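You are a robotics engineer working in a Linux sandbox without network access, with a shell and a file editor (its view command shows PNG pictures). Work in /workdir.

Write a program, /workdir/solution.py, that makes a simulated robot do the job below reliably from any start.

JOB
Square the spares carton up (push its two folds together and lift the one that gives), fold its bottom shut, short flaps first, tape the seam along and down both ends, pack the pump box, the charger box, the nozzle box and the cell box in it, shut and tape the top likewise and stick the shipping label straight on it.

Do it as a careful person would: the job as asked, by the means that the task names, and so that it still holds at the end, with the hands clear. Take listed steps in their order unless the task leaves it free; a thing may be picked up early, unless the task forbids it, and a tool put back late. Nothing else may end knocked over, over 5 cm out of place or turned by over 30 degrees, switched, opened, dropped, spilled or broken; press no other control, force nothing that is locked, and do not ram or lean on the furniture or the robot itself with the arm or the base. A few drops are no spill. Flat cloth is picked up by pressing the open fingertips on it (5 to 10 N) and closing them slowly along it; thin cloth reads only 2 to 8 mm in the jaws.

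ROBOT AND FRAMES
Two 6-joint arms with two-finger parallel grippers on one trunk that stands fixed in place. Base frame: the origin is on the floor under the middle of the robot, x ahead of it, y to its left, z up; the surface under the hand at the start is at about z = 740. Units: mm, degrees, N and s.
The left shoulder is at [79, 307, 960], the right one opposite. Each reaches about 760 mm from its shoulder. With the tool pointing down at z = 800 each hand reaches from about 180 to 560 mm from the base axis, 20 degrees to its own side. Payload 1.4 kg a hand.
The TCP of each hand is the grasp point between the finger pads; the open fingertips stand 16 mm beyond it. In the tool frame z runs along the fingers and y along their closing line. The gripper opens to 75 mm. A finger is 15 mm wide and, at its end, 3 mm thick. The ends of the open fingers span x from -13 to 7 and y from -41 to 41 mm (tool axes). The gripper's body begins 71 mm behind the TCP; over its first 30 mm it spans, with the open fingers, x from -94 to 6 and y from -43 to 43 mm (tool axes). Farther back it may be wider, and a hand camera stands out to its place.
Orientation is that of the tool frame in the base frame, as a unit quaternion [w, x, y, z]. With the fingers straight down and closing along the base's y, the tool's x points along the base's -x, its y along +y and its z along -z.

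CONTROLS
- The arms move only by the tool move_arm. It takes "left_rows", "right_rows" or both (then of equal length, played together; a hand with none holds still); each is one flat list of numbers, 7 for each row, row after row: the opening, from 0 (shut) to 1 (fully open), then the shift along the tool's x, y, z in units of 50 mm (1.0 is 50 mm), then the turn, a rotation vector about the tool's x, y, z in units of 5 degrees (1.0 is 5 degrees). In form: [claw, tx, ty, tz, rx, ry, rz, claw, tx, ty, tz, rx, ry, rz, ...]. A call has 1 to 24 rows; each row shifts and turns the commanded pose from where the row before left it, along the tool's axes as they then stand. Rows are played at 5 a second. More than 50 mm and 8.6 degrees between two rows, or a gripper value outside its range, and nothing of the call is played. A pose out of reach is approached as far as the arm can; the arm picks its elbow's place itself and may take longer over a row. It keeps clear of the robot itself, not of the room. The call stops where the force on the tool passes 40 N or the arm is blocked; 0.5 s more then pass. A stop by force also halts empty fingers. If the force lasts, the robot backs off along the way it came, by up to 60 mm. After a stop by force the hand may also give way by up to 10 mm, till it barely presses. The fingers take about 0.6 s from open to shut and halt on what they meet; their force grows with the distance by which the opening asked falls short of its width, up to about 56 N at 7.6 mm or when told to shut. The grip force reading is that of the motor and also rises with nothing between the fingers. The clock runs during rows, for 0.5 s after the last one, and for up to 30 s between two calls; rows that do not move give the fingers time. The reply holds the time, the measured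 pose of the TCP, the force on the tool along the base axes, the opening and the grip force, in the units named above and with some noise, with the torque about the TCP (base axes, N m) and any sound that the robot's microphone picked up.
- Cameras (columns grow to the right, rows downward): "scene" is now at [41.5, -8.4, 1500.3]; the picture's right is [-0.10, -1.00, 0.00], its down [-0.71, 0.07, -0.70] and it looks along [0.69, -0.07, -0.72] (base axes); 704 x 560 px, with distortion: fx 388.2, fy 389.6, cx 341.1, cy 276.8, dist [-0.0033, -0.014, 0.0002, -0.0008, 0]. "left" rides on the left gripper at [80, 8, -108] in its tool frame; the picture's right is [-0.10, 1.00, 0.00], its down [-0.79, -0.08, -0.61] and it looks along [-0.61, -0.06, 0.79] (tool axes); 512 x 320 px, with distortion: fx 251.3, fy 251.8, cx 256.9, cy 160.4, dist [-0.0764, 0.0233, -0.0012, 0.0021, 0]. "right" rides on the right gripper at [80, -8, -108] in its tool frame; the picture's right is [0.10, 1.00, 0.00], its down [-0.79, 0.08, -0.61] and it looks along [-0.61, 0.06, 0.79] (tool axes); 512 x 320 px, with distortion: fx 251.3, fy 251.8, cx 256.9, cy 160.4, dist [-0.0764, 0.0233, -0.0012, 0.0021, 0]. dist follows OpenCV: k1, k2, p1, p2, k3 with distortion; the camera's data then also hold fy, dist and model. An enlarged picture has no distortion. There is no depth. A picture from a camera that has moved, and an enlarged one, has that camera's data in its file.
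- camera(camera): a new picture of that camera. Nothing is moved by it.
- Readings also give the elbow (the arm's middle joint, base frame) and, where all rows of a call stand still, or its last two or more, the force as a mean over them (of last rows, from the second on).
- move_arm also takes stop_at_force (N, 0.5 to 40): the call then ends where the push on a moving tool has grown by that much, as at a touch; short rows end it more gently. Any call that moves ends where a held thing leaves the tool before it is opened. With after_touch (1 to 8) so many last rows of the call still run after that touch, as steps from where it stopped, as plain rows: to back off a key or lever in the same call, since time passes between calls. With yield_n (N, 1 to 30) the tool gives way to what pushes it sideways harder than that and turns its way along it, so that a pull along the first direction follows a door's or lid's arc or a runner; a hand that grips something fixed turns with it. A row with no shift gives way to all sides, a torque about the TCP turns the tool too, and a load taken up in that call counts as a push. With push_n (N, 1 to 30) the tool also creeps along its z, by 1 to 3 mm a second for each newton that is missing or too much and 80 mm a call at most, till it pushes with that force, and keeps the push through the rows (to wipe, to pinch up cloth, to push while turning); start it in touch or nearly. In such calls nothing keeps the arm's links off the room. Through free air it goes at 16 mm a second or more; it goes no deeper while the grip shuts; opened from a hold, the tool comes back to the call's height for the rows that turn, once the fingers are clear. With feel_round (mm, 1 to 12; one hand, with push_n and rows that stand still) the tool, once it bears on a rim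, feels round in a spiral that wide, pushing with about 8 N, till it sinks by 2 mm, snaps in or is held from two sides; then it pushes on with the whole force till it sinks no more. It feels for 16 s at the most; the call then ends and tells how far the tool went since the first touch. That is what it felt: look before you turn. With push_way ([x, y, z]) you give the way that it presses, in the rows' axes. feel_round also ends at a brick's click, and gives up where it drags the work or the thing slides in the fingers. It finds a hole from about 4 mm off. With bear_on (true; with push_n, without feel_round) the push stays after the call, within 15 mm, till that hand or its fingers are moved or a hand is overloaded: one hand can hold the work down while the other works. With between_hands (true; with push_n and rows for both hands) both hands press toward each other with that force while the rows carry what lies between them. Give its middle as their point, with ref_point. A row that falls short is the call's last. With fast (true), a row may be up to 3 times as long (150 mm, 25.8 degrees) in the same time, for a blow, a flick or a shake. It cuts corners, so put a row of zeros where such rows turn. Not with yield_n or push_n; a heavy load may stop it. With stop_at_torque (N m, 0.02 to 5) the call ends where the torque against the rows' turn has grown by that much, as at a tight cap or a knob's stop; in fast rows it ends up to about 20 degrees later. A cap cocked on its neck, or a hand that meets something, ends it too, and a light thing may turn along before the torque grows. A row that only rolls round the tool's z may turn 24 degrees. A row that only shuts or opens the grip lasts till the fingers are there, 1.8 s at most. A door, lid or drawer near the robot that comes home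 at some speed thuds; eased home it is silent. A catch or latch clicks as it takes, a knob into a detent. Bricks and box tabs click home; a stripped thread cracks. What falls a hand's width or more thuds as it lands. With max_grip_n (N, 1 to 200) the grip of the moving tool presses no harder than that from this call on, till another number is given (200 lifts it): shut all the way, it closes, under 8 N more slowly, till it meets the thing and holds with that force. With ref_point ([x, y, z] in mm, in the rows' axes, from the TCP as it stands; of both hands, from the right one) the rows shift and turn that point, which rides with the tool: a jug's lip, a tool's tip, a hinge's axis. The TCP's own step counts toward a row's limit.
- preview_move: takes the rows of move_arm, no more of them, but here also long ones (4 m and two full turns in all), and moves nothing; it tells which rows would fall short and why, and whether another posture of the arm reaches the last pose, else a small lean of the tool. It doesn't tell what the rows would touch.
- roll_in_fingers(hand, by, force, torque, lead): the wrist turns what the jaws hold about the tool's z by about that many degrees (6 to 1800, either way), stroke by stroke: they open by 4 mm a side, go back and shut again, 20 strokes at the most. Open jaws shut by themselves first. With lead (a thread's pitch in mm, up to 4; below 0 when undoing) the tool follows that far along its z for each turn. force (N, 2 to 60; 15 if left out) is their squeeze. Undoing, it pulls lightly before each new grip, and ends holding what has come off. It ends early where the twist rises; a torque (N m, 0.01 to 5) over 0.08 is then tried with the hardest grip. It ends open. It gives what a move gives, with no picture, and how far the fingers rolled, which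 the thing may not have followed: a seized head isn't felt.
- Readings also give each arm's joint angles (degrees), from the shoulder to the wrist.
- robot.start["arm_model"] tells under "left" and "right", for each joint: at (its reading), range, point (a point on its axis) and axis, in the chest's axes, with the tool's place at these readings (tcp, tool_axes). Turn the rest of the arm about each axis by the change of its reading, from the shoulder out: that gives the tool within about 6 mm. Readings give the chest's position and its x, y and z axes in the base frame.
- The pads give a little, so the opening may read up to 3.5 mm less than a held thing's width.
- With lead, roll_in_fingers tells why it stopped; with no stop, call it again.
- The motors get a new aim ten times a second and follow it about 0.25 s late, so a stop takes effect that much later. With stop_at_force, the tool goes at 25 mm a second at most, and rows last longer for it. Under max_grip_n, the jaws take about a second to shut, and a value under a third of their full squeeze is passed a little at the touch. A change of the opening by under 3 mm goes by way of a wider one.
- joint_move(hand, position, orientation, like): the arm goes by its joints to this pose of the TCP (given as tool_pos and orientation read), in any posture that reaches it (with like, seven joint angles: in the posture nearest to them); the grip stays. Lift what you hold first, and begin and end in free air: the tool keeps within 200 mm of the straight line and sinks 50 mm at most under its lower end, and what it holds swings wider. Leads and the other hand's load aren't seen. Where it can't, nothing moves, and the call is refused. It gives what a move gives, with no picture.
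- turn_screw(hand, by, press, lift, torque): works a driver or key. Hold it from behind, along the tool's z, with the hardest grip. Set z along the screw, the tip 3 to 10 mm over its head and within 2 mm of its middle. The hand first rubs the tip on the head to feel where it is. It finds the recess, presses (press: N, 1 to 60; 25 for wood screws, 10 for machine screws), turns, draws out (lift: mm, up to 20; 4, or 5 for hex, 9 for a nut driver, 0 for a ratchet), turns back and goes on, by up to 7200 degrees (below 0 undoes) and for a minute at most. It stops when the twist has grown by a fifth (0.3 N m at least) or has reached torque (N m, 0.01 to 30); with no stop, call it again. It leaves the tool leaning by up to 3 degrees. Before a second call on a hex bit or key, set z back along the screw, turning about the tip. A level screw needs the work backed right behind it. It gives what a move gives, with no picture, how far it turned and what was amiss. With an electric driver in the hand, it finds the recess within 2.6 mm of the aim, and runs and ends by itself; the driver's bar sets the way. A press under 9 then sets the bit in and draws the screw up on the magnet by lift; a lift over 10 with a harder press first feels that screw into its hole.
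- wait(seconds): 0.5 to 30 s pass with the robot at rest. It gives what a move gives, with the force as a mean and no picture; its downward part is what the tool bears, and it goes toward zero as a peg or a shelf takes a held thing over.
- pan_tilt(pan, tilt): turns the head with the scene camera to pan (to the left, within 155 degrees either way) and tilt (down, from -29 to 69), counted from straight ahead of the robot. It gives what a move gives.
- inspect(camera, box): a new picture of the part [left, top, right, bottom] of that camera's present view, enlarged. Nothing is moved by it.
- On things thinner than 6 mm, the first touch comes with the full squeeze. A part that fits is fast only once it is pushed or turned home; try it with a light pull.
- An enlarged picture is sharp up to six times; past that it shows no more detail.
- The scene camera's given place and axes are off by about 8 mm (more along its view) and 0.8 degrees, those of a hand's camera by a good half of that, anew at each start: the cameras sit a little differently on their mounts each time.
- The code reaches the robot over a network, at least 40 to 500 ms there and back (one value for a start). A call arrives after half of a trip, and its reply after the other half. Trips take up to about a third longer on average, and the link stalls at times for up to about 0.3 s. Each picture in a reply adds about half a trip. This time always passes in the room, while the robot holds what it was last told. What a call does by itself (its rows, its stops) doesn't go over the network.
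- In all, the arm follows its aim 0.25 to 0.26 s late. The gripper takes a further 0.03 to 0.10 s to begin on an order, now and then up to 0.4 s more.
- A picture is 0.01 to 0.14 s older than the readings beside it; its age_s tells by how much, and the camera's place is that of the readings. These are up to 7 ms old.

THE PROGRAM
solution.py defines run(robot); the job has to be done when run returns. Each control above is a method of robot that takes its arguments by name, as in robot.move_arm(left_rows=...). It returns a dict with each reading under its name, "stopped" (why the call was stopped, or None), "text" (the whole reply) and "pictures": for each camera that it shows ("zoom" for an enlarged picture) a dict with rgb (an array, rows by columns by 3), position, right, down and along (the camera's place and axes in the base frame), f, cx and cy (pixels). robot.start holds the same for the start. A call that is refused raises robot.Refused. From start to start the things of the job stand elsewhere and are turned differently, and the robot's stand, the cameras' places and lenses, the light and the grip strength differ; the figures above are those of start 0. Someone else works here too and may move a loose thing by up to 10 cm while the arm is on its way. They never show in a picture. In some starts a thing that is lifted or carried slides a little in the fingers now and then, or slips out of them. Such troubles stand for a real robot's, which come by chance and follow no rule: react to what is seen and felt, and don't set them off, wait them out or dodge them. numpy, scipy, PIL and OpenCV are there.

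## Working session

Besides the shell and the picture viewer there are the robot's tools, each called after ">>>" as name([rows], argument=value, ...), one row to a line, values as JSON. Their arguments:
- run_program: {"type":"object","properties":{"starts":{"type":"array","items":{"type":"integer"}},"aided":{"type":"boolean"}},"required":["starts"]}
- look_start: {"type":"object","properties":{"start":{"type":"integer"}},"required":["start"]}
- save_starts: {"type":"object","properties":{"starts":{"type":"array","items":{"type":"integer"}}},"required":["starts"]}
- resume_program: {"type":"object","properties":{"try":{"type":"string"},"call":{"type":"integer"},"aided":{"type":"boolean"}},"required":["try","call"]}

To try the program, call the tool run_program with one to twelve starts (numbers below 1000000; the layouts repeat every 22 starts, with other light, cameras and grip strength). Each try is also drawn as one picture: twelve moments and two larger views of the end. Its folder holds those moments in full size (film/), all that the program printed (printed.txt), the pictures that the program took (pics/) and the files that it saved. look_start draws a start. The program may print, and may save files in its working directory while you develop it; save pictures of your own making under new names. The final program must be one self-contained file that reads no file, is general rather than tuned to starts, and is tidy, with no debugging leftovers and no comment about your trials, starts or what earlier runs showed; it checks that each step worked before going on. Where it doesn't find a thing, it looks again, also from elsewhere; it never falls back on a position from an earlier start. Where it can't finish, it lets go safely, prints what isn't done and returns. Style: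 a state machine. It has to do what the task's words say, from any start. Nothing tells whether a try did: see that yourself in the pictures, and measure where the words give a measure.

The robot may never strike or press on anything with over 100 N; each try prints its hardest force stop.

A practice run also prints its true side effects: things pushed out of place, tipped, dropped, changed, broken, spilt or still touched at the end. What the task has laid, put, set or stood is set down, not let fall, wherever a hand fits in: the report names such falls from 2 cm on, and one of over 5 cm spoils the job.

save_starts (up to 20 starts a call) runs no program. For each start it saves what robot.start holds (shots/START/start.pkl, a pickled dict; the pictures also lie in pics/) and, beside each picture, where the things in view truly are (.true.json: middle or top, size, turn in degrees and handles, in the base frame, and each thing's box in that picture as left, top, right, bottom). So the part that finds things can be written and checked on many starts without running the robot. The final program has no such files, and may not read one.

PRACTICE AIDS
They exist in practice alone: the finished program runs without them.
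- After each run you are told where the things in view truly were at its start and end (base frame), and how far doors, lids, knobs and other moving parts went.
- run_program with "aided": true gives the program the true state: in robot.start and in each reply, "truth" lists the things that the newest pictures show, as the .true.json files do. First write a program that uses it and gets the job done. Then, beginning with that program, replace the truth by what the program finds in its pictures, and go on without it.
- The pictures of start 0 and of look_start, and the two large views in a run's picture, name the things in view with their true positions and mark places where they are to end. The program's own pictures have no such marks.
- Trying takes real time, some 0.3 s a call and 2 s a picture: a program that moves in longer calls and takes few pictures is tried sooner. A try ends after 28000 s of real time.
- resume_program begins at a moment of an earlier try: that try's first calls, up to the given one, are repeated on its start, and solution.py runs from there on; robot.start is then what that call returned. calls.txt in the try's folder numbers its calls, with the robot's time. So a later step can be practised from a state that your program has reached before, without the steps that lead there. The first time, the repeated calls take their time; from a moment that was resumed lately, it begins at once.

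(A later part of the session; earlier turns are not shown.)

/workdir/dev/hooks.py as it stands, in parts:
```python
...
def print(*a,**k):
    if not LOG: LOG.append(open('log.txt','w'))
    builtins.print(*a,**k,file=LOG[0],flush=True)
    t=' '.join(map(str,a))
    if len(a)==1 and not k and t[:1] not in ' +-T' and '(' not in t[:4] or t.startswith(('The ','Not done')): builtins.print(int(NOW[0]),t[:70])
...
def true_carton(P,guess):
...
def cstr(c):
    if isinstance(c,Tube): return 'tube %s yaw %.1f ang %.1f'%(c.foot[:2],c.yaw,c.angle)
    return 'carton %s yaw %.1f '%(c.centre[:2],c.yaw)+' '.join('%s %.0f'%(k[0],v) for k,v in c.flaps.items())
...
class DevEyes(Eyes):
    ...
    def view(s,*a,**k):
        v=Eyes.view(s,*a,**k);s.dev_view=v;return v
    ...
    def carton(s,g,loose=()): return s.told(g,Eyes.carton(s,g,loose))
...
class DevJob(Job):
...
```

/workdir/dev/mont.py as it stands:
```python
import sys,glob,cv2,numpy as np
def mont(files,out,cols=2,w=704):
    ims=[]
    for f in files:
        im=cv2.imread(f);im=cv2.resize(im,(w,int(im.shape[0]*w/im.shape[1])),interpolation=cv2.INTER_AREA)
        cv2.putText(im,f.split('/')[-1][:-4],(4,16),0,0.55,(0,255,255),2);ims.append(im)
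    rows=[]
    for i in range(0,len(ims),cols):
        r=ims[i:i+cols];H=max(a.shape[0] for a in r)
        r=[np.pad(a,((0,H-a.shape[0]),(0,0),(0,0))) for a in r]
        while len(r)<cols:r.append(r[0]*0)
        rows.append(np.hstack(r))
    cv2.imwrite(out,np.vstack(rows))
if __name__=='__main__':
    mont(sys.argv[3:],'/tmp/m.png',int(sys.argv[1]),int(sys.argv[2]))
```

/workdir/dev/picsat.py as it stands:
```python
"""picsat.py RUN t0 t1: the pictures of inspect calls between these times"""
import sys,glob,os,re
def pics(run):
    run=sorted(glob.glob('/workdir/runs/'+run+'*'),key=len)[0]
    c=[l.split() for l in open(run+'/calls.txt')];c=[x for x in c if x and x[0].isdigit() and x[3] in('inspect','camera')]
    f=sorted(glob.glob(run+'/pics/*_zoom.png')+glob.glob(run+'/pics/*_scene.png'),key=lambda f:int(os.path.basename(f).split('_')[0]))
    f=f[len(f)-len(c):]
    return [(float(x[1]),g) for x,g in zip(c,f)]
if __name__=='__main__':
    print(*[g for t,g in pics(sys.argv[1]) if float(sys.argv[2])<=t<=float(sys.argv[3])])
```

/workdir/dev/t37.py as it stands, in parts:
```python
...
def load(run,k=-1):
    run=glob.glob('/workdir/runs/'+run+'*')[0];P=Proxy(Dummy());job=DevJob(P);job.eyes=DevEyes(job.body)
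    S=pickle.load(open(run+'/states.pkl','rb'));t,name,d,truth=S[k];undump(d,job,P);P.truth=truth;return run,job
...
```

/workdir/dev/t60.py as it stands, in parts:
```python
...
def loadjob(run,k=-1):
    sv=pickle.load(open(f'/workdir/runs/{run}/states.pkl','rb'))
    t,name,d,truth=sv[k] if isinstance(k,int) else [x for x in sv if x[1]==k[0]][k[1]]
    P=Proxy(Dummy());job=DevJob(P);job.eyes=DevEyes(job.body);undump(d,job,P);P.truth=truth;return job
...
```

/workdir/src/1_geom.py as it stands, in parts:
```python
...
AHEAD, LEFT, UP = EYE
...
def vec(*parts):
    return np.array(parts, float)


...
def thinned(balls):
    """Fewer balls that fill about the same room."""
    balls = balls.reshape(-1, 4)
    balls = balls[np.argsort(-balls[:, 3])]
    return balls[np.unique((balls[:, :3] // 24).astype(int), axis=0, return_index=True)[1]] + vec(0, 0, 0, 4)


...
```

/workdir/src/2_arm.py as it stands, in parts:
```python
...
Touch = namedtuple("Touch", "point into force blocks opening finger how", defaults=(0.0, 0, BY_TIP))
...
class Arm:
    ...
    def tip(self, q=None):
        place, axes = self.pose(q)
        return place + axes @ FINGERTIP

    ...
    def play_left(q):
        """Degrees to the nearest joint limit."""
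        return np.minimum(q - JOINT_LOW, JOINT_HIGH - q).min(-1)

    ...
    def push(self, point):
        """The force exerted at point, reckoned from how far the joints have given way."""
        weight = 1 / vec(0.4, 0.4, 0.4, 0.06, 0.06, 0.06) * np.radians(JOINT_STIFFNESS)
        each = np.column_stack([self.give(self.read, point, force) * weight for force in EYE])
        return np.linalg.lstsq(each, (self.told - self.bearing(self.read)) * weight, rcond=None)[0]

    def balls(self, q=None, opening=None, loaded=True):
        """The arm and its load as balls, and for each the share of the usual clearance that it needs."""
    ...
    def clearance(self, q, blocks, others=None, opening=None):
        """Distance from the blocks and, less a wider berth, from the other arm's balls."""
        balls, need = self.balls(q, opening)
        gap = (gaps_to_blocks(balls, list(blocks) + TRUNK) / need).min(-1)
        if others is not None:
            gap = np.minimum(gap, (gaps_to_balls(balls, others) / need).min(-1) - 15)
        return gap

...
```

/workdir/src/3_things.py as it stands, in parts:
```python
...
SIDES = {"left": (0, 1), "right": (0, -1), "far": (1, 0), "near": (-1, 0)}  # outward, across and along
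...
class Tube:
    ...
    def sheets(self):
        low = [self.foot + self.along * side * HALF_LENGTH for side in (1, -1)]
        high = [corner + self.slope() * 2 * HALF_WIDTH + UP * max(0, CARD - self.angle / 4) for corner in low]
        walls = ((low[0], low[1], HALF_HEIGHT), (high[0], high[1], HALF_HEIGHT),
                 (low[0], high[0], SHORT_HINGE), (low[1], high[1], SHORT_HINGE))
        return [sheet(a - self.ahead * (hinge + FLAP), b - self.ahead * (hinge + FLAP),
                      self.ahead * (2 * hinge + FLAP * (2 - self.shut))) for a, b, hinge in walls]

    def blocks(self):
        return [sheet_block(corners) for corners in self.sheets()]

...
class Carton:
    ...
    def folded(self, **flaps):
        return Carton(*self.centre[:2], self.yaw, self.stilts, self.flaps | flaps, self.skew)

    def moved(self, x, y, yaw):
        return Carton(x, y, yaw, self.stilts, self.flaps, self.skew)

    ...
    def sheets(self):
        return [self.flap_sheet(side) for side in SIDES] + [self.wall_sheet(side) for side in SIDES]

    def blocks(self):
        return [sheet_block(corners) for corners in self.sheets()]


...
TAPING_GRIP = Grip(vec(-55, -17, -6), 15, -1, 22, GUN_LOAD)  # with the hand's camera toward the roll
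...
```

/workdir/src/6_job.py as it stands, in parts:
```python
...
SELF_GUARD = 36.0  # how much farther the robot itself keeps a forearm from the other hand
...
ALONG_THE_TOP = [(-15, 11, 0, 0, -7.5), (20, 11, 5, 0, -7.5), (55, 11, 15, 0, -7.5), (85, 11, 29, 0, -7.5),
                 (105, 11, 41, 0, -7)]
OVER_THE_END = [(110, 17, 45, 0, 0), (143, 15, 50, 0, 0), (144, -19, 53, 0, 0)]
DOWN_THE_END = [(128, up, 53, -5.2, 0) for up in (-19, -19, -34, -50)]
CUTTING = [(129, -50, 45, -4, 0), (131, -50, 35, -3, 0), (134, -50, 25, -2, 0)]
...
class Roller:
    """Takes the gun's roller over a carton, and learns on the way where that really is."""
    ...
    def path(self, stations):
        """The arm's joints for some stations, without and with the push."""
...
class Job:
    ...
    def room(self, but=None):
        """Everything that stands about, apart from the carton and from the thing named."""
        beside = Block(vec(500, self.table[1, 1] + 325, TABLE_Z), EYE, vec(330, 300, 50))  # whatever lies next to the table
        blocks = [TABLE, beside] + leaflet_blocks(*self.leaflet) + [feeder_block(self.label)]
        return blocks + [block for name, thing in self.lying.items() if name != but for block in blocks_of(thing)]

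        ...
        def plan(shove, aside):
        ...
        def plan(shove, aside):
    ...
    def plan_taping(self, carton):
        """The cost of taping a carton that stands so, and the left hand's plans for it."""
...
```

View /tmp/m.png

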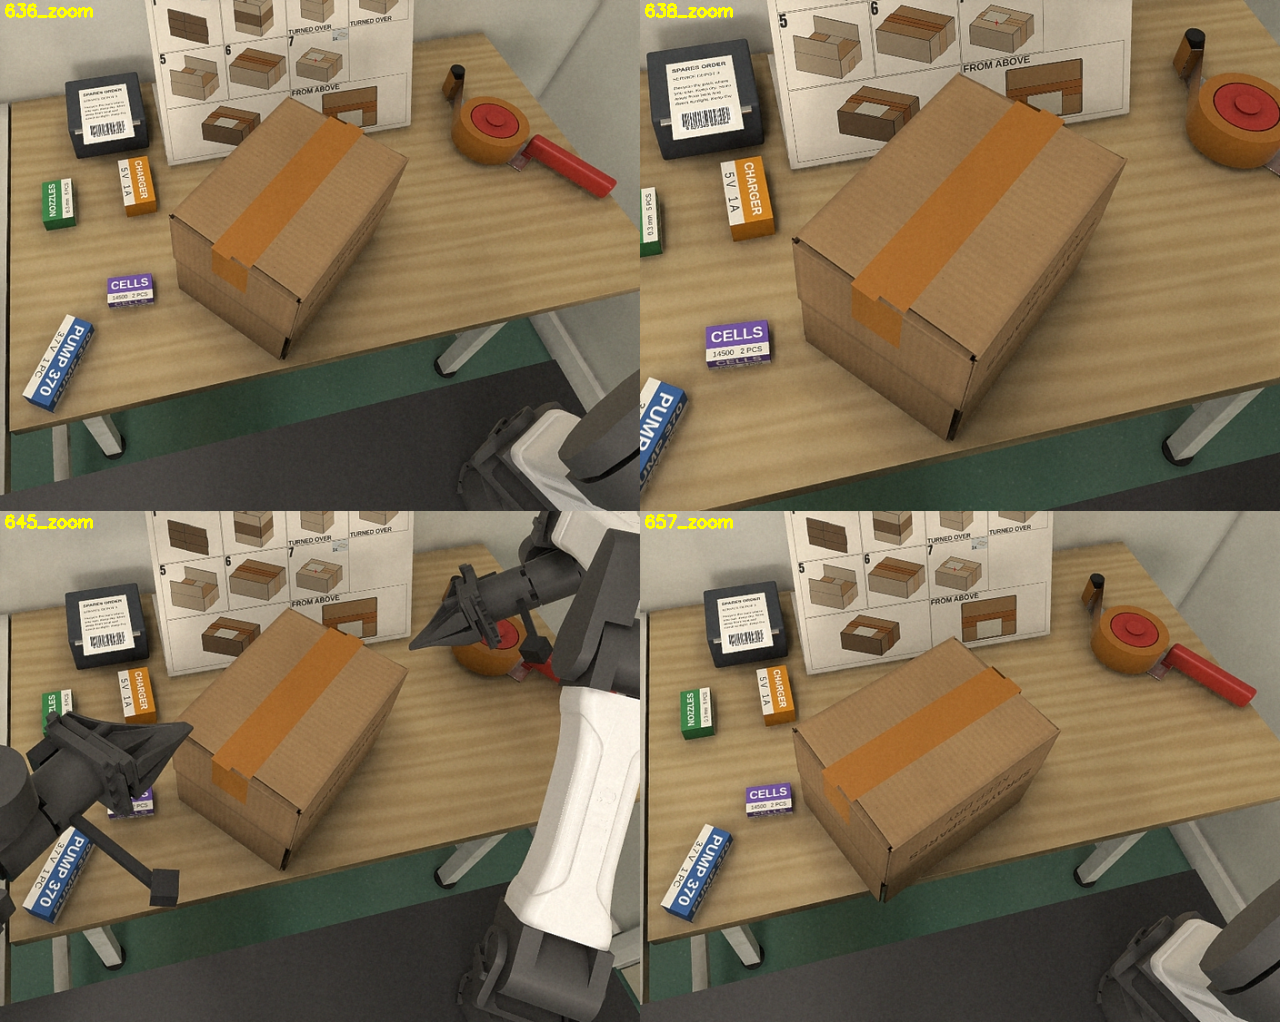

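```bash
cd /workdir; echo ---224; grep -n "  tape \[\|== check_tape\|slid\|gun seen" runs/101_start224/log.txt | cut -c1-170 | head -14; sed -n '/== tape/,/== check_tape/p' runs/101_start224/log.txt | cut -c1-130 | head -36; python dev/mont.py 2 640 $(python dev/picsat.py 101_start224 1019 1021 | tr ' ' '\n' | tail -1) $(python dev/picsat.py 101_start224 1184 1187 | tr ' ' '\n' | tail -2 | head -1)
```

```text
---224
39:  gun seen-model roller [ 1.3  3.5 -0.7] rot [ 0.5 -0.3 -1.3] true-seen [3.1 0.8 2.9]
73:== put_gun_down 986 == check_tape 1020   see carton [ 332.6 -169.5] yaw 28.3 l 87 r 95 f 97 n 97 err [-3 -1 -1 -6  4  7  6]
74:  tape [39.9 38.3 38.  37.7 10.3]
78:  gun seen-model roller [-0.8  0.7 -0.6] rot [-0.1  0.4 -1.7] true-seen [2.6 3.5 7.4]
112:== put_gun_down 1151 == check_tape 1186   see carton [ 332.7 -170.3] yaw 28.4 l 87 r 95 f 96 n 97 err [-2  0 -1 -6  4  6  6]
113:  tape [40.  38.4 38.  37.8  8.5]
117:  gun seen-model roller [-0.1  2.7  0. ] rot [ 0.3 -0.  -1.1] true-seen [2.7 1.9 3.9]
151:== put_gun_down 1319 == check_tape 1354   see carton [ 333.2 -170.2] yaw 28.2 l 87 r 95 f 97 n 96 err [-3  0 -1 -6  4  6  6]
152:  tape [39.9 38.4 38.  37.7 11.3]
156:  gun seen-model roller [11.7  0.9  0.3] rot [-0.1 -3.4 -0.4] true-seen [2.8 2.5 5. ]
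191:== check_tape 1523   see carton [ 332.7 -170.5] yaw 28.4 l 87 r 95 f 97 n 97 err [-3 -1 -1 -6  4  7  6]
192:  tape [40.  38.3 38.  37.7  8. ]
196:tape: the gun has slid in the hand
197:== put_gun_down 1570 == check_tape 1583   see carton [ 332.8 -170.6] yaw 28.2 l 87 r 95 f 98 n 96 err [-3 -1 -1 -6  4  7  6]
== fetch_gun 828 red(-4 4 1) == fetch_gun 866 red(-5 6 1) == tape 879   see carton [ 331.  -168.4] yaw 28.5 l 87 r 95 f 49 n 49 er
  gun seen-model roller [ 1.3  3.5 -0.7] rot [ 0.5 -0.3 -1.3] true-seen [3.1 0.8 2.9]
  plan tape l 0.03 (-60,54)-(-60,54)
    roll -160 -50 -25 0 0 | -0 -158 -44 | F [ 1.2  0.6 -1.6] sh 0 0 0 | ao 0 -1 -3  [259.0, -211.0, 876.0] y-6
    roll -160 -50 -25 0 0 | 1 -160 -47 | F [ 0.7  0.5 -1.5] sh 0 0 0 | ao -0 -1 -4  [259.0, -211.0, 876.0] y-6
    roll -132 -50 -25 5 0 | 2 -132 -49 | F [-2.1  5.3 -1.7] sh 0 -0 0 | ao -1 -1 -5 rip [259.0, -211.0, 876.0] y-6
    roll -132 -50 -25 5 0 | 1 -131 -50 | F [-2.5  5.  -1.3] sh 0 0 0 | ao -2 -1 -5  [259.0, -211.0, 876.0] y-6
    roll -132 -33 -25 5 0 | -2 -132 -36 | F [-0.6  5.3 -0.7] sh 0 0 0 | ao -1 -1 -4 rip [259.0, -211.0, 876.0] y-6
    roll -132 -16 -25 5 0 | -2 -131 -18 | F [ 0.5  5.5 -0.8] sh 0 0 0 | ao -0 -1 -2 rip [259.0, -211.0, 876.0] y-6
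    roll -140 -6 -25 0 0 | -1 -139 -6 | F [-0.3  0.2 -0.9] sh 0 0 0 | ao 0 -2 -2  [259.0, -211.0, 876.0] y-6
    roll -140 21 -22 0 0 | 0 -137 21 | F [-1.3 -0.3 -0.6] sh 0 0 0 | ao 0 -3 -2  [259.0, -211.0, 876.0] y-6
    roll -108 23 -8 0 0 | 2 -110 26 | F [ 0.9  0.1 -1.8] sh 0 0 0 | ao -1 -1 -4  [259.0, -211.0, 876.0] y-6
    roll -108 11 0 0 -5 | -5 -104 8 | F [ 2.1 -0.1 -7.1] sh 0 0 -2 | ao 2 -3 -4 rip [258.0, -212.0, 876.0] y-6
    roll -108 11 0 0 -8 | -3 -106 7 | F [  3.2   0.1 -10.6] sh 0 0 -4 | ao 4 -4 -4  [258.0, -212.0, 876.0] y-6
    roll -80 11 0 0 -8 | 5 -94 7 | F [ 1.8  0.7 -9.1] sh 0 0 -4 | ao 1 2 -4 rip [258.0, -212.0, 876.0] y-6
    roll -50 11 0 0 -8 | 4 -59 7 | F [ 1.2  0.9 -8.6] sh 0 0 -4 | ao -1 7 -4 rip [258.0, -212.0, 876.0] y-6
  plan tape l 0.72 (-117,26)-(-117,26)
    roll -15 11 0 0 -8 | 2 -15 7 | F [ 0.8  0.7 -8.5] sh 0 0 -4 | ao -2 7 -4 rip [257.0, -213.0, 876.0] y-6
    roll 20 11 5 0 -8 | -1 24 8 | F [ 1.6  0.7 -9.6] sh 0 0 -4 | ao -1 5 -4 rip [257.0, -212.0, 876.0] y-6
    roll 55 11 15 0 -8 | -2 56 6 | F [ 1.   0.5 -9.2] sh 0 0 -4 | ao 0 5 -4 rip [257.0, -212.0, 876.0] y-6
    roll 85 11 29 0 -8 | -6 83 6 | F [  3.9  -1.  -11. ] sh 0 0 -4 | ao 3 6 -4 rip, rip [258.0, -212.0, 876.0] y-6
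    roll 105 11 41 0 -7 | -2 105 6 | F [ 4.2 -1.4 -9. ] sh 0 0 -4 | ao 4 6 -4 rip [258.0, -212.0, 876.0] y-6
    roll 110 17 45 0 0 | 2 116 14 | F [ 4.7 -1.8 -1.9] sh 0 0 -4 | ao 3 3 -4  [258.0, -212.0, 876.0] y-6
    roll 143 15 50 0 0 | 2 147 12 | F [ 2.6 -1.3 -1.6] sh 0 0 -4 | ao 2 2 -5  [258.0, -212.0, 876.0] y-6
    roll 144 -19 53 0 0 | 1 147 -21 | F [ 4.6 -1.8 -1.6] sh 0 0 -4 | ao 2 0 -6  [258.0, -212.0, 876.0] y-6
    roll 128 -19 53 -5 0 | -3 130 -22 | F [10.2 -9.  -2.4] sh 0 1 -4 | ao 3 0 -7 rip [259.0, -212.0, 876.0] y-6
    roll 128 -19 53 -5 0 | -1 129 -23 | F [ 8.5 -8.1 -1.8] sh 0 1 -4 | ao 4 0 -7  [259.0, -212.0, 876.0] y-6
    roll 128 -34 53 -5 0 | -1 129 -36 | F [ 9.  -8.5 -2.3] sh 0 1 -4 | ao 4 0 -8 rip [259.0, -212.0, 876.0] y-6
    roll 128 -50 53 -5 0 | 1 130 -53 | F [ 6.4 -7.8 -2.3] sh 0 1 -4 | ao 4 0 -8 rip [259.0, -212.0, 876.0] y-6
    roll 129 -50 45 -4 0 | 0 129 -56 | F [ 7.3 -6.6 -3.2] sh 0 1 -4 | ao 4 0 -8  [259.0, -212.0, 876.0] y-6
    roll 131 -50 35 -3 0 | 3 134 -55 | F [ 3.8 -4.4 -3.6] sh 0 2 -4 | ao 2 0 -7 snap [259.0, -211.0, 876.0] y-6
    roll 134 -50 25 -2 0 | 6 139 -51 | F [ 1.9 -2.4 -4. ] sh 0 3 -4 | ao -1 0 -8  [260.0, -211.0, 876.0] y-6
    roll 150 -44 30 0 0 | -1 156 -52 | F [ 2.3 -0.7 -2.4] sh 0 3 -4 | ao -1 -2 -6  [260.0, -211.0, 876.0] y-6
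    roll 170 0 30 0 0 | -0 172 -6 | F [ 1.5 -0.4 -1.9] sh 0 3 -4 | ao -0 -2 -5  [260.0, -211.0, 876.0] y-6
    roll 160 60 20 0 0 | 0 165 54 | F [ 0.5  0.1 -1.6] sh 0 3 -4 | ao -1 -3 -5  [260.0, -211.0, 876.0] y-6
== put_gun_down 986 == check_tape 1020   see carton [ 332.6 -169.5] yaw 28.3 l 87 r 95 f 97 n 97 err [-3 -1 -1 -6  4  7  6]
```

View /tmp/m.png

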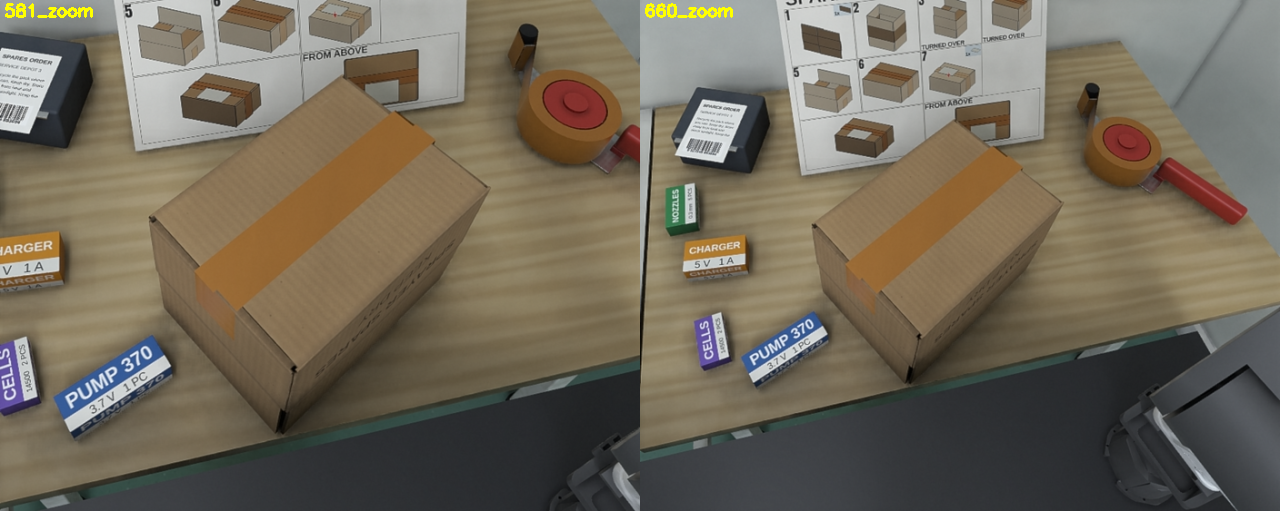

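```bash
cd /workdir; echo ---229; sed -n '/== fold_long/,/no room/p' runs/101_start229/log.txt | grep -v "  roll" | cut -c1-170 | head -22; echo ---228; sed -n '/== pack/,$p' runs/101_start228/log.txt | sed -n '/== fold_short/,$p' | cut -c1-200 | head -40; echo ---236; grep -n -B6 -A3 "out of reach" runs/101_start236/log.txt | cut -c1-220 | head -30
```

```text
---229
== fold_long 678   see carton [ 484.3 -212. ] yaw -4.5 l 91 r 90 f -1 n 0 err [ 7 -6 -1 -1 -1 -1  0]
  plan swivel_carton l 0.03 (-61,9)-(-61,9) r 0.31 (67,26)-(72,15)
== fold_long 725   see carton [ 486.9 -188.7] yaw 32.5 l 91 r 90 f -0 n 1 err [ 7 -4  0  0  0  0  1]
  plan fold_pair l 0.72 (-77,0)-(-58,39) r 0.04 (47,16)-(58,39)
== fold_long 792   see carton [ 487.5 -189. ] yaw 33.0 l 91 r 90 f 46 n 47 err [ 8 -3  0  0  0  1 -3]
== fetch_gun 792 red[673 -640 11]   !! right hand out of reach, approached as far as the arm can: row 1 (row 1: the arm can't take that pose from this posture; short by 0
== fetch_gun 834 red[570 -565 31] == tape 847   see carton [ 487.7 -189.1] yaw 32.8 l 91 r 90 f 46 n 44 err [ 8 -3  0  0  0  1 -6]
  gun seen-model roller [-0.9  2.8 -1.2] rot [ 0.4  0.4 -2.2] true-seen [-4.2 10.4  5.2]
  plan tape l 0.16 (-57,47)-(-57,47)
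  plan tape l 14.17 (-107,4)-(-107,4)
tape: no room for the hands
== fold_long 942   see carton [ 489.  -189.6] yaw 32.7 l 91 r 90 f 93 n 91 err [ 9 -5  0  0 -1  2  1]
== fetch_gun 942 red[557 -567 30] == tape 966   see carton [ 489.3 -190.3] yaw 32.6 l 91 r 90 f 91 n 91 err [10 -6  0  0 -1  1  1]
  gun seen-model roller [-5.2  4.2 -1.2] rot [ 1.   0.8 -2. ] true-seen [-3.   9.1  2.3]
  plan tape l 0.16 (-56,47)-(-56,47)
  plan tape l 15.71 (-107,4)-(-107,4)
tape: no room for the hands
== fold_long 1061   see carton [ 489.8 -190.9] yaw 32.5 l 91 r 90 f 91 n 91 err [ 9 -5  0  0 -1  1  1]
== fetch_gun 1061 red[566 -569 31] == tape 1082   see carton [ 489.8 -190.6] yaw 32.7 l 91 r 90 f 91 n 91 err [ 9 -5  0  0 -1  1  1]
  gun seen-model roller [-2.8  2.  -1.5] rot [ 0.   0.6 -2.2] true-seen [-4.4  9.3  5.1]
  plan tape l 0.17 (-55,47)-(-55,47)
  plan tape l 14.53 (-107,4)-(-107,4)
---228
== pack 1794 == fold_short 1794   see carton [ 415.7 -272.4] yaw -4.4 l 2 r -1 f 0 n 0 err [ 1  4  0  2 -1  0 -1]
  plan fold_pair l 0.11 (-87,8)-(-86,45) r 0.13 (53,21)-(81,67)
== fold_short 1869   see carton [ 415.7 -273.2] yaw -3.9 l 63 r 66 f 0 n 0 err [ 1  3  0  0  1  0 -1]
== crease_short 1869   see carton [ 415.7 -273.1] yaw -4.2 l 63 r 66 f 0 n 0 err [ 1  3  0 -1  1  0 -1]
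  plan crease_short l 0.11 (-60,54)-(-60,54)
  !! stop 1898.1 stopped in row 3 (left hand): the held thing left the tool; the commanded p [4.4, -5.9, -0.4] [0.7, 0.5, -0.1]
  !! stop 1899.2 stopped (left hand): the held thing left the tool; the commanded pose is no [1.4, -1.5, -0.4] [0.8, 0.1, 0.1]
== crease_short 1924   see carton [ 415.1 -276.4] yaw -4.3 l 86 r 66 f 0 n 0 err [ 2  4  0 -1  1  0 -1]
  plan crease_short r 0.12 (47,54)-(47,54)
  !! stop 1943.7 stopped in row 3 (right hand): the held thing left the tool; the commanded  [0.6, 0.0, 1.3] [-3.6, 3.7, 3.1]
  !! stop 1946.4 stopped in row 2 (right hand): the held thing left the tool; the commanded  [0.8, 0.5, 0.2] [0.3, 1.2, -0.3]
  !! stop 1949.2 stopped in row 2 (right hand): the held thing left the tool; the commanded  [-0.2, 1.3, 0.5] [-0.1, 0.5, 0.8]
  !! stop 1951.8 stopped in row 2 (right hand): the held thing left the tool; the commanded  [0.4, 0.3, -0.3] [0.1, -0.2, 0.4]
  !! stop 1954.5 stopped in row 2 (right hand): the held thing left the tool; the commanded  [0.8, 0.1, 0.4] [0.8, 0.6, 0.7]
  !! stop 1957.0 stopped in row 2 (right hand): the held thing left the tool; the commanded  [0.2, 0.1, 0.9] [-0.5, 1.4, 1.1]
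  !! stop 1959.7 stopped in row 2 (right hand): the held thing left the tool; the commanded  [0.4, 0.8, 0.5] [1.0, -0.2, 0.7]
  !! stop 1962.2 stopped in row 2 (right hand): the held thing left the tool; the commanded  [-0.1, 0.3, 0.2] [0.1, -0.5, 1.0]
  !! stop 1965.0 stopped in row 2 (right hand): the held thing left the tool; the commanded  [-0.4, 1.0, -0.4] [-0.3, 0.9, -0.3]
  !! stop 1967.8 stopped in row 2 (right hand): the held thing left the tool; the commanded  [0.1, 0.2, 0.0] [-0.3, 0.8, 0.6]
  !! stop 1970.6 stopped in row 2 (right hand): the held thing left the tool; the commanded  [-0.6, 0.5, 0.9] [0.7, -0.8, 1.1]
  !! stop 1973.5 stopped in row 2 (right hand): the held thing left the tool; the commanded  [0.5, 0.6, 0.7] [0.1, 0.3, 0.5]
  !! stop 1976.2 stopped in row 2 (right hand): the held thing left the tool; the commanded  [-0.2, 0.2, -0.3] [0.1, -0.4, -0.2]
  !! stop 1979.0 stopped in row 2 (right hand): the held thing left the tool; the commanded  [0.1, 0.3, -0.4] [0.7, 0.3, -0.6]
  !! stop 1981.9 stopped in row 2 (right hand): the held thing left the tool; the commanded  [0.2, 0.9, 1.4] [0.8, -0.3, 0.5]
  !! stop 1984.6 stopped in row 3 (right hand): the held thing left the tool; the commanded  [0.3, 0.3, 0.1] [1.0, 0.8, 0.2]
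  !! stop 1987.6 stopped in row 3 (right hand): the held thing left the tool; the commanded  [0.4, -0.5, 0.9] [1.0, -0.3, -0.6]
  !! stop 1990.3 stopped in row 2 (right hand): the held thing left the tool; the commanded  [0.1, 1.0, 1.2] [-0.3, -0.6, 0.8]
  !! stop 1993.1 stopped in row 2 (right hand): the held thing left the tool; the commanded  [-0.5, 0.9, 0.2] [2.3, -1.8, 0.1]
  !! stop 1995.7 stopped in row 2 (right hand): the held thing left the tool; the commanded  [0.0, 0.5, 0.5] [0.0, -0.4, 0.1]
  !! stop 1998.2 stopped in row 2 (right hand): the held thing left the tool; the commanded  [0.3, 0.9, 1.8] [0.1, 0.2, -0.4]
  !! stop 2000.9 stopped in row 2 (right hand): the held thing left the tool; the commanded  [0.0, 0.8, 0.3] [1.5, -0.9, -0.3]
  !! stop 2003.5 stopped in row 3 (right hand): the held thing left the tool; the commanded  [-0.3, 0.6, 0.6] [-0.3, 1.3, -0.4]
  !! stop 2006.1 stopped in row 2 (right hand): the held thing left the tool; the commanded  [-0.5, 1.2, 0.2] [-0.7, 1.3, -0.8]
  !! stop 2008.8 stopped in row 2 (right hand): the held thing left the tool; the commanded  [-0.4, 0.7, 0.7] [0.9, -0.4, 0.5]
  !! stop 2011.3 stopped in row 2 (right hand): the held thing left the tool; the commanded  [-0.6, 0.0, -0.7] [0.7, 0.0, -0.3]
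  !! stop 2014.0 stopped in row 2 (right hand): the held thing left the tool; the commanded  [0.1, -0.8, -0.1] [-0.6, 0.8, 0.6]
  !! stop 2016.5 stopped in row 2 (right hand): the held thing left the tool; the commanded  [0.9, -0.7, 0.1] [0.0, -0.2, 0.1]
  !! stop 2019.2 stopped in row 2 (right hand): the held thing left the tool; the commanded  [-0.8, -0.2, -0.3] [-0.5, -0.9, 0.6]
  !! stop 2021.8 stopped in row 2 (right hand): the held thing left the tool; the commanded  [-0.5, 0.3, 0.0] [0.3, -0.6, 0.3]
  !! stop 2024.6 stopped in row 2 (right hand): the held thing left the tool; the commanded  [0.0, 0.3, 0.0] [1.4, -2.2, 0.4]
---236
146-    roll -15 11 0 0 -8 | 2 -19 6 | F [ 0.4  0.8 -7.9] sh 0 1 -5 | ao -1 10 -2 rip [500.0, -121.0, 792.0] y-5
147-    roll 20 11 5 0 -8 | 0 23 6 | F [ 0.3  0.4 -8. ] sh 0 1 -5 | ao -1 9 -2 rip [500.0, -121.0, 792.0] y-5
148-    roll 55 11 15 0 -8 | -2 59 5 | F [ 0.5  0.3 -8.4] sh 0 1 -5 | ao 0 7 -2 rip, rip [500.0, -121.0, 792.0] y-5
149-    roll 85 11 29 0 -8 | -6 89 5 | F [  2.1  -0.7 -10. ] sh 0 1 -5 | ao 3 6 -2 rip [500.0, -121.0, 792.0] y-5
150-    roll 105 11 41 0 -7 | -6 105 5 | F [ 2.5 -1.3 -9.3] sh 0 1 -6 | ao 6 6 -2 rip [500.0, -121.0, 792.0] y-5
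151-    roll 110 17 45 0 0 | 3 116 11 | F [ 1.  -0.8 -1.2] sh 0 1 -6 | ao 5 4 -2  [500.0, -121.0, 792.0] y-5
152:  !! right hand out of reach, approached as far as the arm can: row 3 (row 3: the arm would meet the other arm; short by 7.0 mm and 1.0 degrees)
153:  !! right hand out of reach, approached as far as the arm can: row 1 (row 1: the arm would meet the other arm; short by 6.0 mm and 1.0 degrees)
154:tape: a pose was out of reach
155-== put_gun_down 2197 == check_tape 2212   see carton [ 425.4 -165.6] yaw 35.1 l 88 r 94 f 96 n 89 err [-4  5  0 -4  2  5 -1]
156-  tape [33.3 32.1 30.9 31.4  0.5]
157-the seam is not taped all along
```

```bash
cd /workdir; for s in 228 229 239 224 225 240 236; do echo $s $(grep -c "left the tool" runs/101_start$s/log.txt); done; sed -n '/== pack/,$p' runs/101_start228/log.txt | sed -n '/== fold_short/,$p' | grep -v "left the tool" | cut -c1-200 | sed -n 6,24p; python dev/mont.py 3 430 $(python dev/picsat.py 101_start228 2200 2380 | tr ' ' '\n' | head -12)
```

```text
228 105
229 8
239 2
224 1
225 3
240 23
236 3
== crease_short 1924   see carton [ 415.1 -276.4] yaw -4.3 l 86 r 66 f 0 n 0 err [ 2  4  0 -1  1  0 -1]
  plan crease_short r 0.12 (47,54)-(47,54)
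== crease_short 2234   see carton [ 417.9 -272.1] yaw -6.7 l 85 r 98 f 0 n 0 err [ 2  4 -1 -2  5  0 -1]
== fold_long 2234   see carton [ 416.8 -272. ] yaw -6.2 l 85 r 98 f -1 n 2 err [ 1  4  0 -2  5 -1  1]
  plan swivel_carton l 0.05 (-95,16)-(-95,16) r 0.21 (61,42)-(70,45)
== fold_long 2286   see carton [ 409.4 -275. ] yaw 29.2 l 85 r 98 f -2 n 2 err [-1  1 -1 -2  6 -3  2]
  plan fold_pair l 0.50 (-99,-7)-(-82,36) r 0.09 (25,27)-(39,53)
  !! stop 2345.1 stopped in row 3 (left hand): the arm was blocked (hand on something outsid [1.4, 0.0, 1.6] [-1.3, -1.8, 3.1]
  !! stop 2351.4 stopped in row 14 (left hand): the arm was blocked (hand on something outsi [1.0, -1.6, 0.1] [-1.2, 0.1, 3.4]
fold_long: stopped in row 14 (left hand): the arm was blocked (hand on something outside); the commanded pose is now the measured one
== fold_long 2375   missing ['carton']
fold_long: the carton is not to be seen
== fold_long 2402   missing ['carton']
fold_long: the carton is not to be seen
== fold_long 2439   missing ['carton']
fold_long: the carton is not to be seen
== fold_long 2474   missing ['carton']
fold_long: the carton is not to be seen
== fold_long 2507   missing ['carton']
```

View /tmp/m.png

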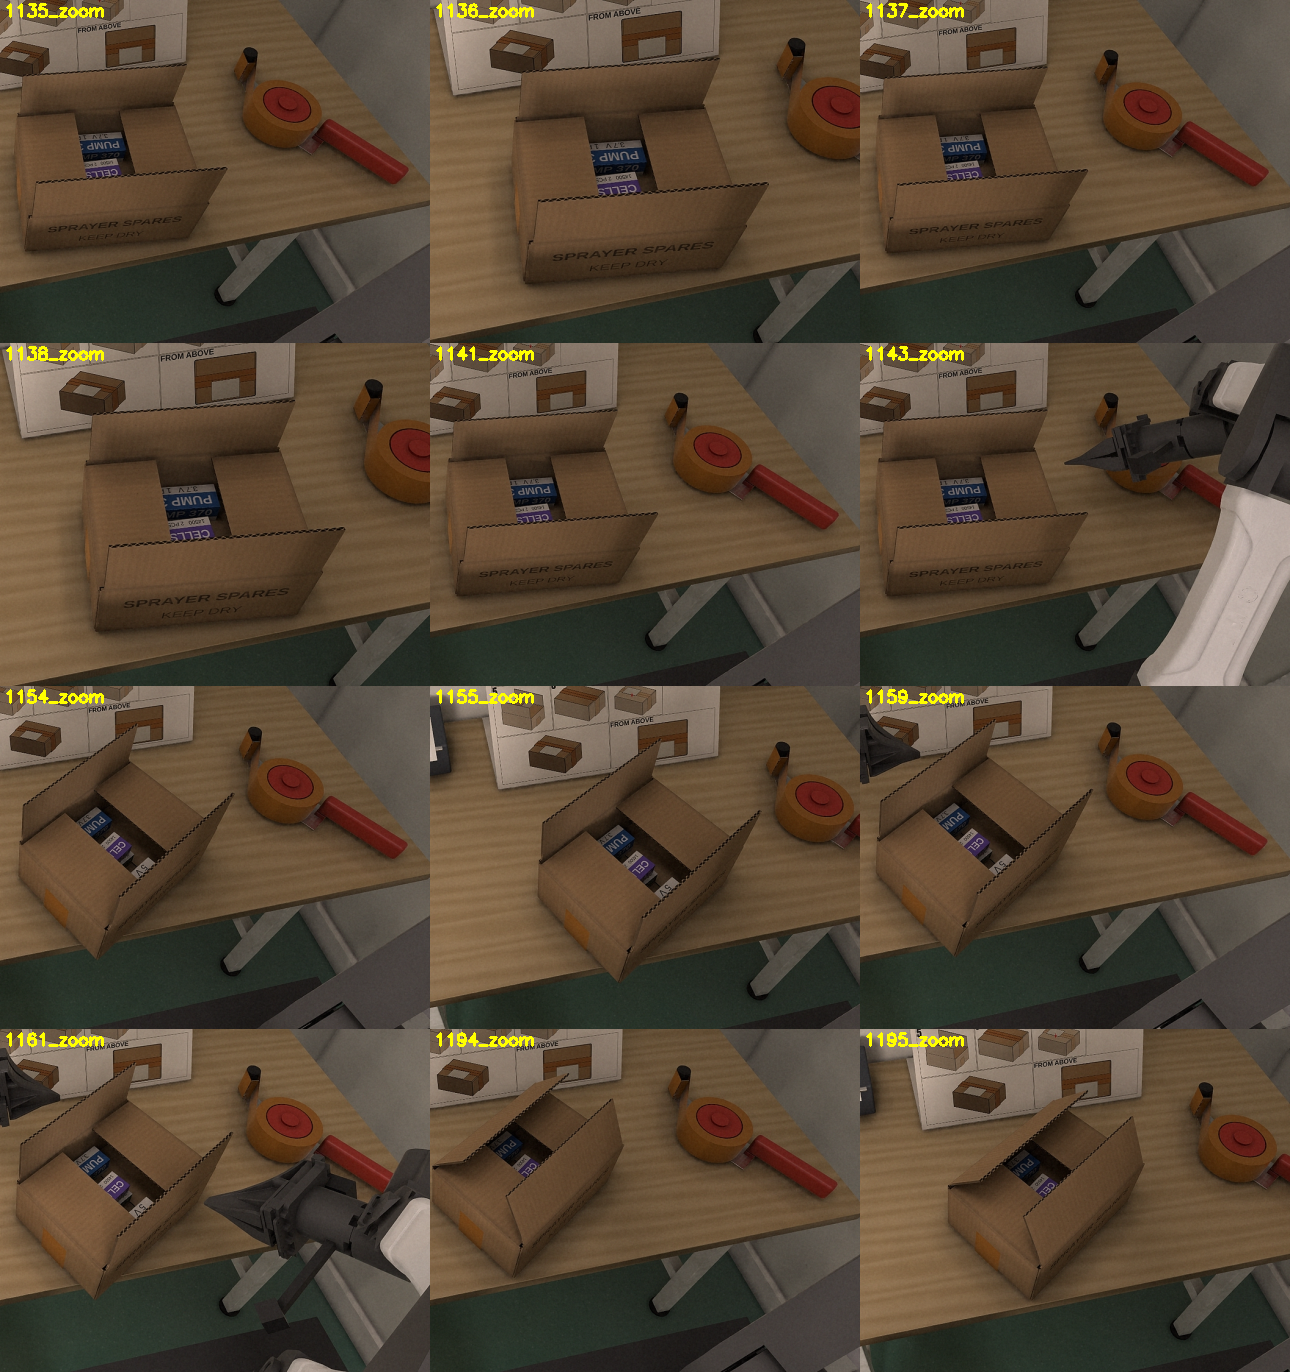

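```bash
cd /workdir; cat > dev/exp_playpics.py <<'E'
_tr=DevJob.trace
def tr(s,*w):
    if w[0]=='play':
        s.eyes.view(np.vstack(s.carton.sheets()),90);c=true_carton(s.body.robot,s.carton)
        builtins.print('  play',w[1],cstr(c)[:34],*['%s tip%s want%s F%s'%(a.name[0],(a.tip()-c.centre)@c.axes,(a.tip(a.told)-c.centre)@c.axes,a.push(a.tip())@c.axes) for a in s.body.arms])
    else: _tr(s,*w)
DevJob.trace=tr
E
python dev/build.py at=101_start239:lay_down:0 x=exp_playpics.py MAXREP=2 LOOKS=False; grep " cal " runs/101_start239/log.txt | tail -1 | cut -c1-300
grep -h -A3 "plan carry" runs/101*/log.txt | grep "see " | cut -c1-110 | head -0; python - <<'E'
import pickle,glob,numpy as np,re
for r in sorted(glob.glob('/workdir/runs/09[5]_*')+glob.glob('/workdir/runs/101_*')):
    try: sv=pickle.load(open(r+'/states.pkl','rb'))
    except Exception: continue
    o=[]
    for (t0,n0,d0,_),(t,n,d,tr),(t2,n2,d2,_) in zip(sv,sv[1:],sv[2:]):
        if n0 in('stand','lay_down') and n!=n0 and d2[2]['carton'][0]=='@obj':
            c=d2[2]['carton'][2];p=c.get('centre',c.get('foot'))
            o.append('%s%s y%.0f'%(n0[0],(p[:2]-d[2]['spot']).round().astype(int),c['yaw']))
    print(r[-12:],d[2]['spot'],*o)
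E
```

```text
resume 101_start239 call 580 1111.9 1111.9
== calibrate_on_table 273 TTTTTTTT cal 36 [ 3.4  4.5 -0.  -1.3  0.9  0.2] [-4.4  4.6 -0.8] [ 0.4 -0.2] [ 0.1  0.2  0.1  1.4  0.1 -2.1] [26.6 -1.6 -3.6] [-0.1  0.1] [-0.4  0.5  0.6  9.3 -1.9 -1.3]
s/095_start1 [ 390.09663002 -150.        ] s[-8  1] y1 l[-7 -3] y3 s[-6  0] y0
/095_start16 [ 420. -170.] s[-7  0] y3 l[-5  0] y0 s[-8  1] y-1
/095_start18 [ 390.56936091 -150.        ] s[-2  2] y2 l[-11   5] y-3 s[-3 -3] y3
/095_start19 [ 378.51967041 -200.        ] s[-2 -1] y4
/095_start20 [ 420. -220.] s[-8  1] y1 l[-6  1] y-1 s[-4  1] y2
s/095_start4 [ 339.9389486 -160.       ] s[-13   0] y4 l[-7 -4] y1 s[-7  0] y1
s/095_start5 [ 443.66485687 -150.        ] s[-4 -4] y4 l[-11   0] y0 s[-8 -1] y3
s/095_start8 [ 420. -280.]
s/095_start9 [ 474.75050859 -170.        ] s[-16   0] y4
101_start222 [ 420. -170.] s[ 18 -17] y-6
101_start224 [ 339.63245383 -170.        ] s[-7 -1] y3
101_start225 [ 445.9884017 -150.       ] s[-7 -2] y3 l[-7 -2] y0 s[-2 -5] y2
101_start228 [ 420. -270.] s[ -9 -15] y6 s[-8 -1] y-4 l[-4  2] y-7 s[-4 -4] y-4
101_start229 [ 474.54332146 -190.        ] s[-9  0] y4
101_start236 [ 420. -170.] s[-6  0] y3 l[-6  1] y1 s[-8 -1] y1
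101_start239 [ 385.45571915 -200.        ] s[-3  0] y3
101_start240 [ 420. -220.] s[-4  0] y4 l[-9  3] y-1 s[-6 -1] y3
```

>>> resume_program(try="101_start239", call=580, aided=true)

```text
start 239: the program ran to its end; ended at 1190 s after 47 calls; force stops 3, the hardest at 40 N; side effects: none; picture: runs/102_start239/film.png
truly, at the start (base frame, mm): spares carton middle [425.0, -200.0, 742.0], turned -90.0 degrees; pump box middle [318.0, 107.0, 757.0], turned 148.0 degrees; spares carton inside top [380.0, -200.0, 828.0], turned -90.0 degrees; charger box middle [556.0, -24.0, 757.0], turned -179.0 degrees; nozzle box middle [468.0, -1.0, 754.0], turned -90.0 degrees; cell box middle [390.0, 12.0, 751.0], turned -95.0 degrees; shipping label middle [665.0, 10.0, 815.0], turned -90.0 degrees; folded teal t-shirt middle [307.0, 346.0, 769.0], turned -89.0 degrees; folded teal t-shirt middle [315.0, 337.0, 749.0], turned -91.0 degrees; spares carton front bottom flap middle [331.0, -200.0, 742.0], turned to 0.0 degrees (shut 90.0, open 0.0); spares carton left bottom flap middle [335.0, -165.0, 749.0], turned to 0.0 degrees (shut 90.0, open 0.0); spares carton left wall middle [425.0, -165.0, 749.0], turned to 2.0 degrees (shut 90.0, open 0.0); spares carton back bottom flap middle [331.0, -370.0, 752.0], turned to 0.0 degrees (shut 90.0, open 0.0); spares carton back wall middle [425.0, -370.0, 752.0], turned to 178.0 degrees (shut 90.0, open 0.0); spares carton front top flap middle [519.0, -200.0, 742.0], turned to 0.0 degrees (shut 90.0, open 0.0); spares carton left top flap middle [515.0, -165.0, 749.0], turned to 0.0 degrees (shut 90.0, open 0.0)
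truly, at the end (base frame, mm): spares carton middle [273.0, -216.0, 876.0], turned -68.0 degrees; pump box middle [312.0, 108.0, 757.0], turned 147.0 degrees; spares carton inside top [353.0, -184.0, 921.0], turned -68.0 degrees; charger box middle [557.0, -19.0, 757.0], turned -180.0 degrees; nozzle box middle [551.0, 100.0, 754.0], turned -1.0 degrees; cell box middle [390.0, 12.0, 751.0], turned -95.0 degrees; shipping label middle [665.0, 10.0, 815.0], turned -90.0 degrees; folded teal t-shirt middle [307.0, 346.0, 769.0], turned -89.0 degrees; folded teal t-shirt middle [315.0, 337.0, 749.0], turned -91.0 degrees; spares carton right wall middle [397.0, -294.0, 876.0], turned to 92.1 degrees (shut 90.0, open 0.0); red tape gun middle [510.0, -628.0, 769.0], turned 31.0 degrees; spares carton right bottom flap middle [380.0, -254.0, 923.0], turned to 90.0 degrees (shut 90.0, open 0.0); spares carton front bottom flap middle [313.0, -200.0, 927.0], turned to 90.2 degrees (shut 90.0, open 0.0); spares carton front top flap middle [274.0, -215.0, 783.0], turned to 1.2 degrees (shut 90.0, open 0.0)
truly, parts that move: spares carton front bottom flap turns from 90 (shut) to 0 (open) degrees: 0 at the start, 0 to 90.3 on the way, 90.2 at the end; spares carton left bottom flap turns from 90 (shut) to 0 (open) degrees: 0 at the start, 0 to 157.2 on the way, 93.2 at the end; spares carton left wall turns from 90 (shut) to 0 (open) degrees: 2 at the start, 2 to 135 on the way, 92.1 at the end; spares carton back bottom flap turns from 90 (shut) to 0 (open) degrees: 0 at the start, -0.1 to 90.3 on the way, 90.2 at the end; spares carton back wall turns from 90 (shut) to 0 (open) degrees: 178 at the start, 45 to 178 on the way, 87.9 at the end; spares carton front top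 flap turns from 90 (shut) to 0 (open) degrees: 0 at the start, -0.1 to 3.8 on the way, 1.2 at the end; spares carton left top flap turns from 90 (shut) to 0 (open) degrees: 0 at the start, 0 to 1.1 on the way, 0.8 at the end; spares carton back top flap turns from 90 (shut) to 0 (open) degrees: 0 at the start, -2.2 to 1.4 on the way, 0.2 at the end
  play 0 carton [ 399.4 -203.6] yaw 38.0 l  l tip[ 28.2 116.1 112.5] want[ 45.3 138.   23.1] F[ 3.6  4.9 -6.1] r tip[ -61.9 -120.7   23.2] want[ -61.4 -118.1   22.4] F[ 0.8  0.9 -0.8]
  play 1 carton [ 386.9 -197.5] yaw 34.0 l  l tip[ 54.3  91.  113.4] want[ 70.1 116.1  22.9] F[ 4.5  8.1 -9.6] r tip[ -74.  -121.2   20.6] want[ -74.6 -120.8   22.3] F[ 0.2 -0.5  0.3]
  play 2 carton [ 373.1 -189.6] yaw 30.0 l  l tip[ 80.1  64.3 116.1] want[95.3 91.  22.8] F[  3.8   8.3 -10.2] r tip[ -82.8 -122.5   21.1] want[ -83.9 -121.9   22.4] F[-0.6 -0.3  0.3]
  play 3 carton [ 355.4 -185.5] yaw 22.0 l  l tip[108.7  45.7 122.4] want[120.8  74.5  22.6] F[  2.5   8.1 -10.5] r tip[ -74.2 -123.5   21.8] want[ -75.5 -123.2   22.5] F[-0.5 -0.5  0.2]
  play 0 carton [ 354.4 -184.5] yaw 22.0 l  l tip[ 34.7 108.9 105.1] want[ 43.5 136.   22.8] F[  3.1   7.9 -11.3] r tip[ -63.9 -122.3   20. ] want[ -64.2 -120.    22.4] F[-0.1  0.6  0.2]
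  play 1 carton [ 353.4 -183.5] yaw 22.0 l  l tip[ 49.4  88.6 110.7] want[ 59.3 116.1  22.8] F[  2.8   8.4 -11. ] r tip[ -77.8 -125.5   21.1] want[ -79.5 -124.8   22.5] F[-0.6 -0.5  0.3]
  play 2 carton [ 353.4 -183.5] yaw 22.0 l  l tip[ 62.6  68.6 115.7] want[73.6 95.6 22.7] F[  2.7   7.6 -10.6] r tip[ -93.3 -126.9   20.9] want[ -94.2 -126.7   22.5] F[-0.6 -0.6  0.5]
  play 3 carton [ 353.4 -183.5] yaw 22.0 l  l tip[ 75.6  46.5 121.9] want[86.7 73.2 22.7] F[  2.6   6.9 -10.2] r tip[-106.3 -127.5   21.7] want[-107.6 -126.7   22.5] F[-0.6 -0.2  0.3]
1189 too many lay_down
```

```bash
cd /workdir; export OMP_NUM_THREADS=1 OPENBLAS_NUM_THREADS=1; cat > /tmp/a.py <<'E'
exec(open('/workdir/dev/t60.py').read().split("\nif __name__=='__main__':\n    job")[0])
import builtins,time
job=loadjob('101_start229',('tape',0));P=builtins.print
c0=job.carton;P(cstr(c0),job.spot,job.leaflet,job.table)
L=job.left
for x,y,yaw in ((488,-189,33),(488,-189,28),(488,-189,38),(474,-189,33),(460,-189,33),(474,-165,33),(488,-165,33)):
    carton=c0.moved(x,y,yaw);cost,steps=job.plan_taping(carton)
    shut = carton.folded(**dict.fromkeys(SIDES, 90));blocks=job.room('gun')+shut.blocks()
    job.right.load=TAPING_GRIP.load
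    free,pr=Roller(job.body, carton).path(ALONG_THE_TOP + OVER_THE_END + DOWN_THE_END + CUTTING)
    sw=np.vstack([thinned(job.right.balls(free, 22)[0]),thinned(job.right.balls(free, 22, False)[0]) + vec(0, 0, 0, SELF_GUARD)])
    o=[]
    for al,ac in ((72,54),(80,66),(60,66),(100,66),(100,76),(80,76),(40,70)):
        pl=L.plan([Touch(carton.top+carton.along*al+carton.across*ac,-UP,carton.along*2-UP*17,blocks)],None,[sw])
        o.append('%.1f(%d,%d,%d)'%(pl.cost,L.play_left(pl.pressing[0]),L.clearance(pl.free,blocks,None,0)[0],L.clearance(pl.free,[],sw,0)[0]))
    P(x,y,yaw,'%.1f'%cost,'%.1f'%steps['hold'].cost,*o)
E
python /tmp/a.py
```

```text
carton [ 487.5 -189. ] yaw 33.0 l 91 r 90 f 46 n 47 [ 474.5 -190. ] (np.float64(709.5433214598746), np.float64(-294.6512876087369), np.float64(0.5230369684226894)) [[ 349.5 -748.7]
 [ 709.5  173.3]]
488 -189 33 13.6 0.2 29.4(12,3,-11) 13.3(12,3,-4) 28.3(12,3,-11) 8.4(12,3,1) 6.3(15,9,0) 10.1(12,3,-1) 50.3(35,-5,-15)
488 -189 28 352.6 0.1 916.3(12,3,-36) 352.3(12,3,-29) 881.2(35,-5,-36) 133.4(12,-2,-22) 94.9(12,4,-20) 234.9(12,3,-27) 1840.9(31,-5,-41)
488 -189 38 1000002.0 0.2 2.9(23,6,6) 1.7(24,16,9) 2.9(26,9,8) 0.8(33,16,16) 0.6(33,20,20) 1.2(23,20,13) 4.8(26,7,6)
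474 -189 33 9.8 0.2 18.9(12,3,-7) 9.5(12,3,0) 19.8(12,-2,-6) 6.1(39,6,0) 3.8(38,6,3) 7.7(12,3,2) 24.6(12,3,-10)
460 -189 33 7.1 0.2 11.5(12,3,-2) 6.8(20,3,2) 11.0(12,3,-2) 3.3(44,6,5) 2.5(30,13,9) 4.7(30,13,2) 16.6(12,-2,-4)
474 -165 33 20.6 0.1 49.3(12,3,-15) 20.5(12,3,-8) 50.6(12,-3,-15) 11.4(20,3,-3) 8.0(20,3,0) 15.3(39,1,-5) 97.1(12,-2,-20)
488 -165 33 36.6 0.1 93.7(12,3,-20) 36.3(12,3,-13) 88.5(34,-5,-19) 18.9(13,3,-7) 12.5(13,3,-3) 26.3(12,3,-10) 195.0(12,3,-25)
```

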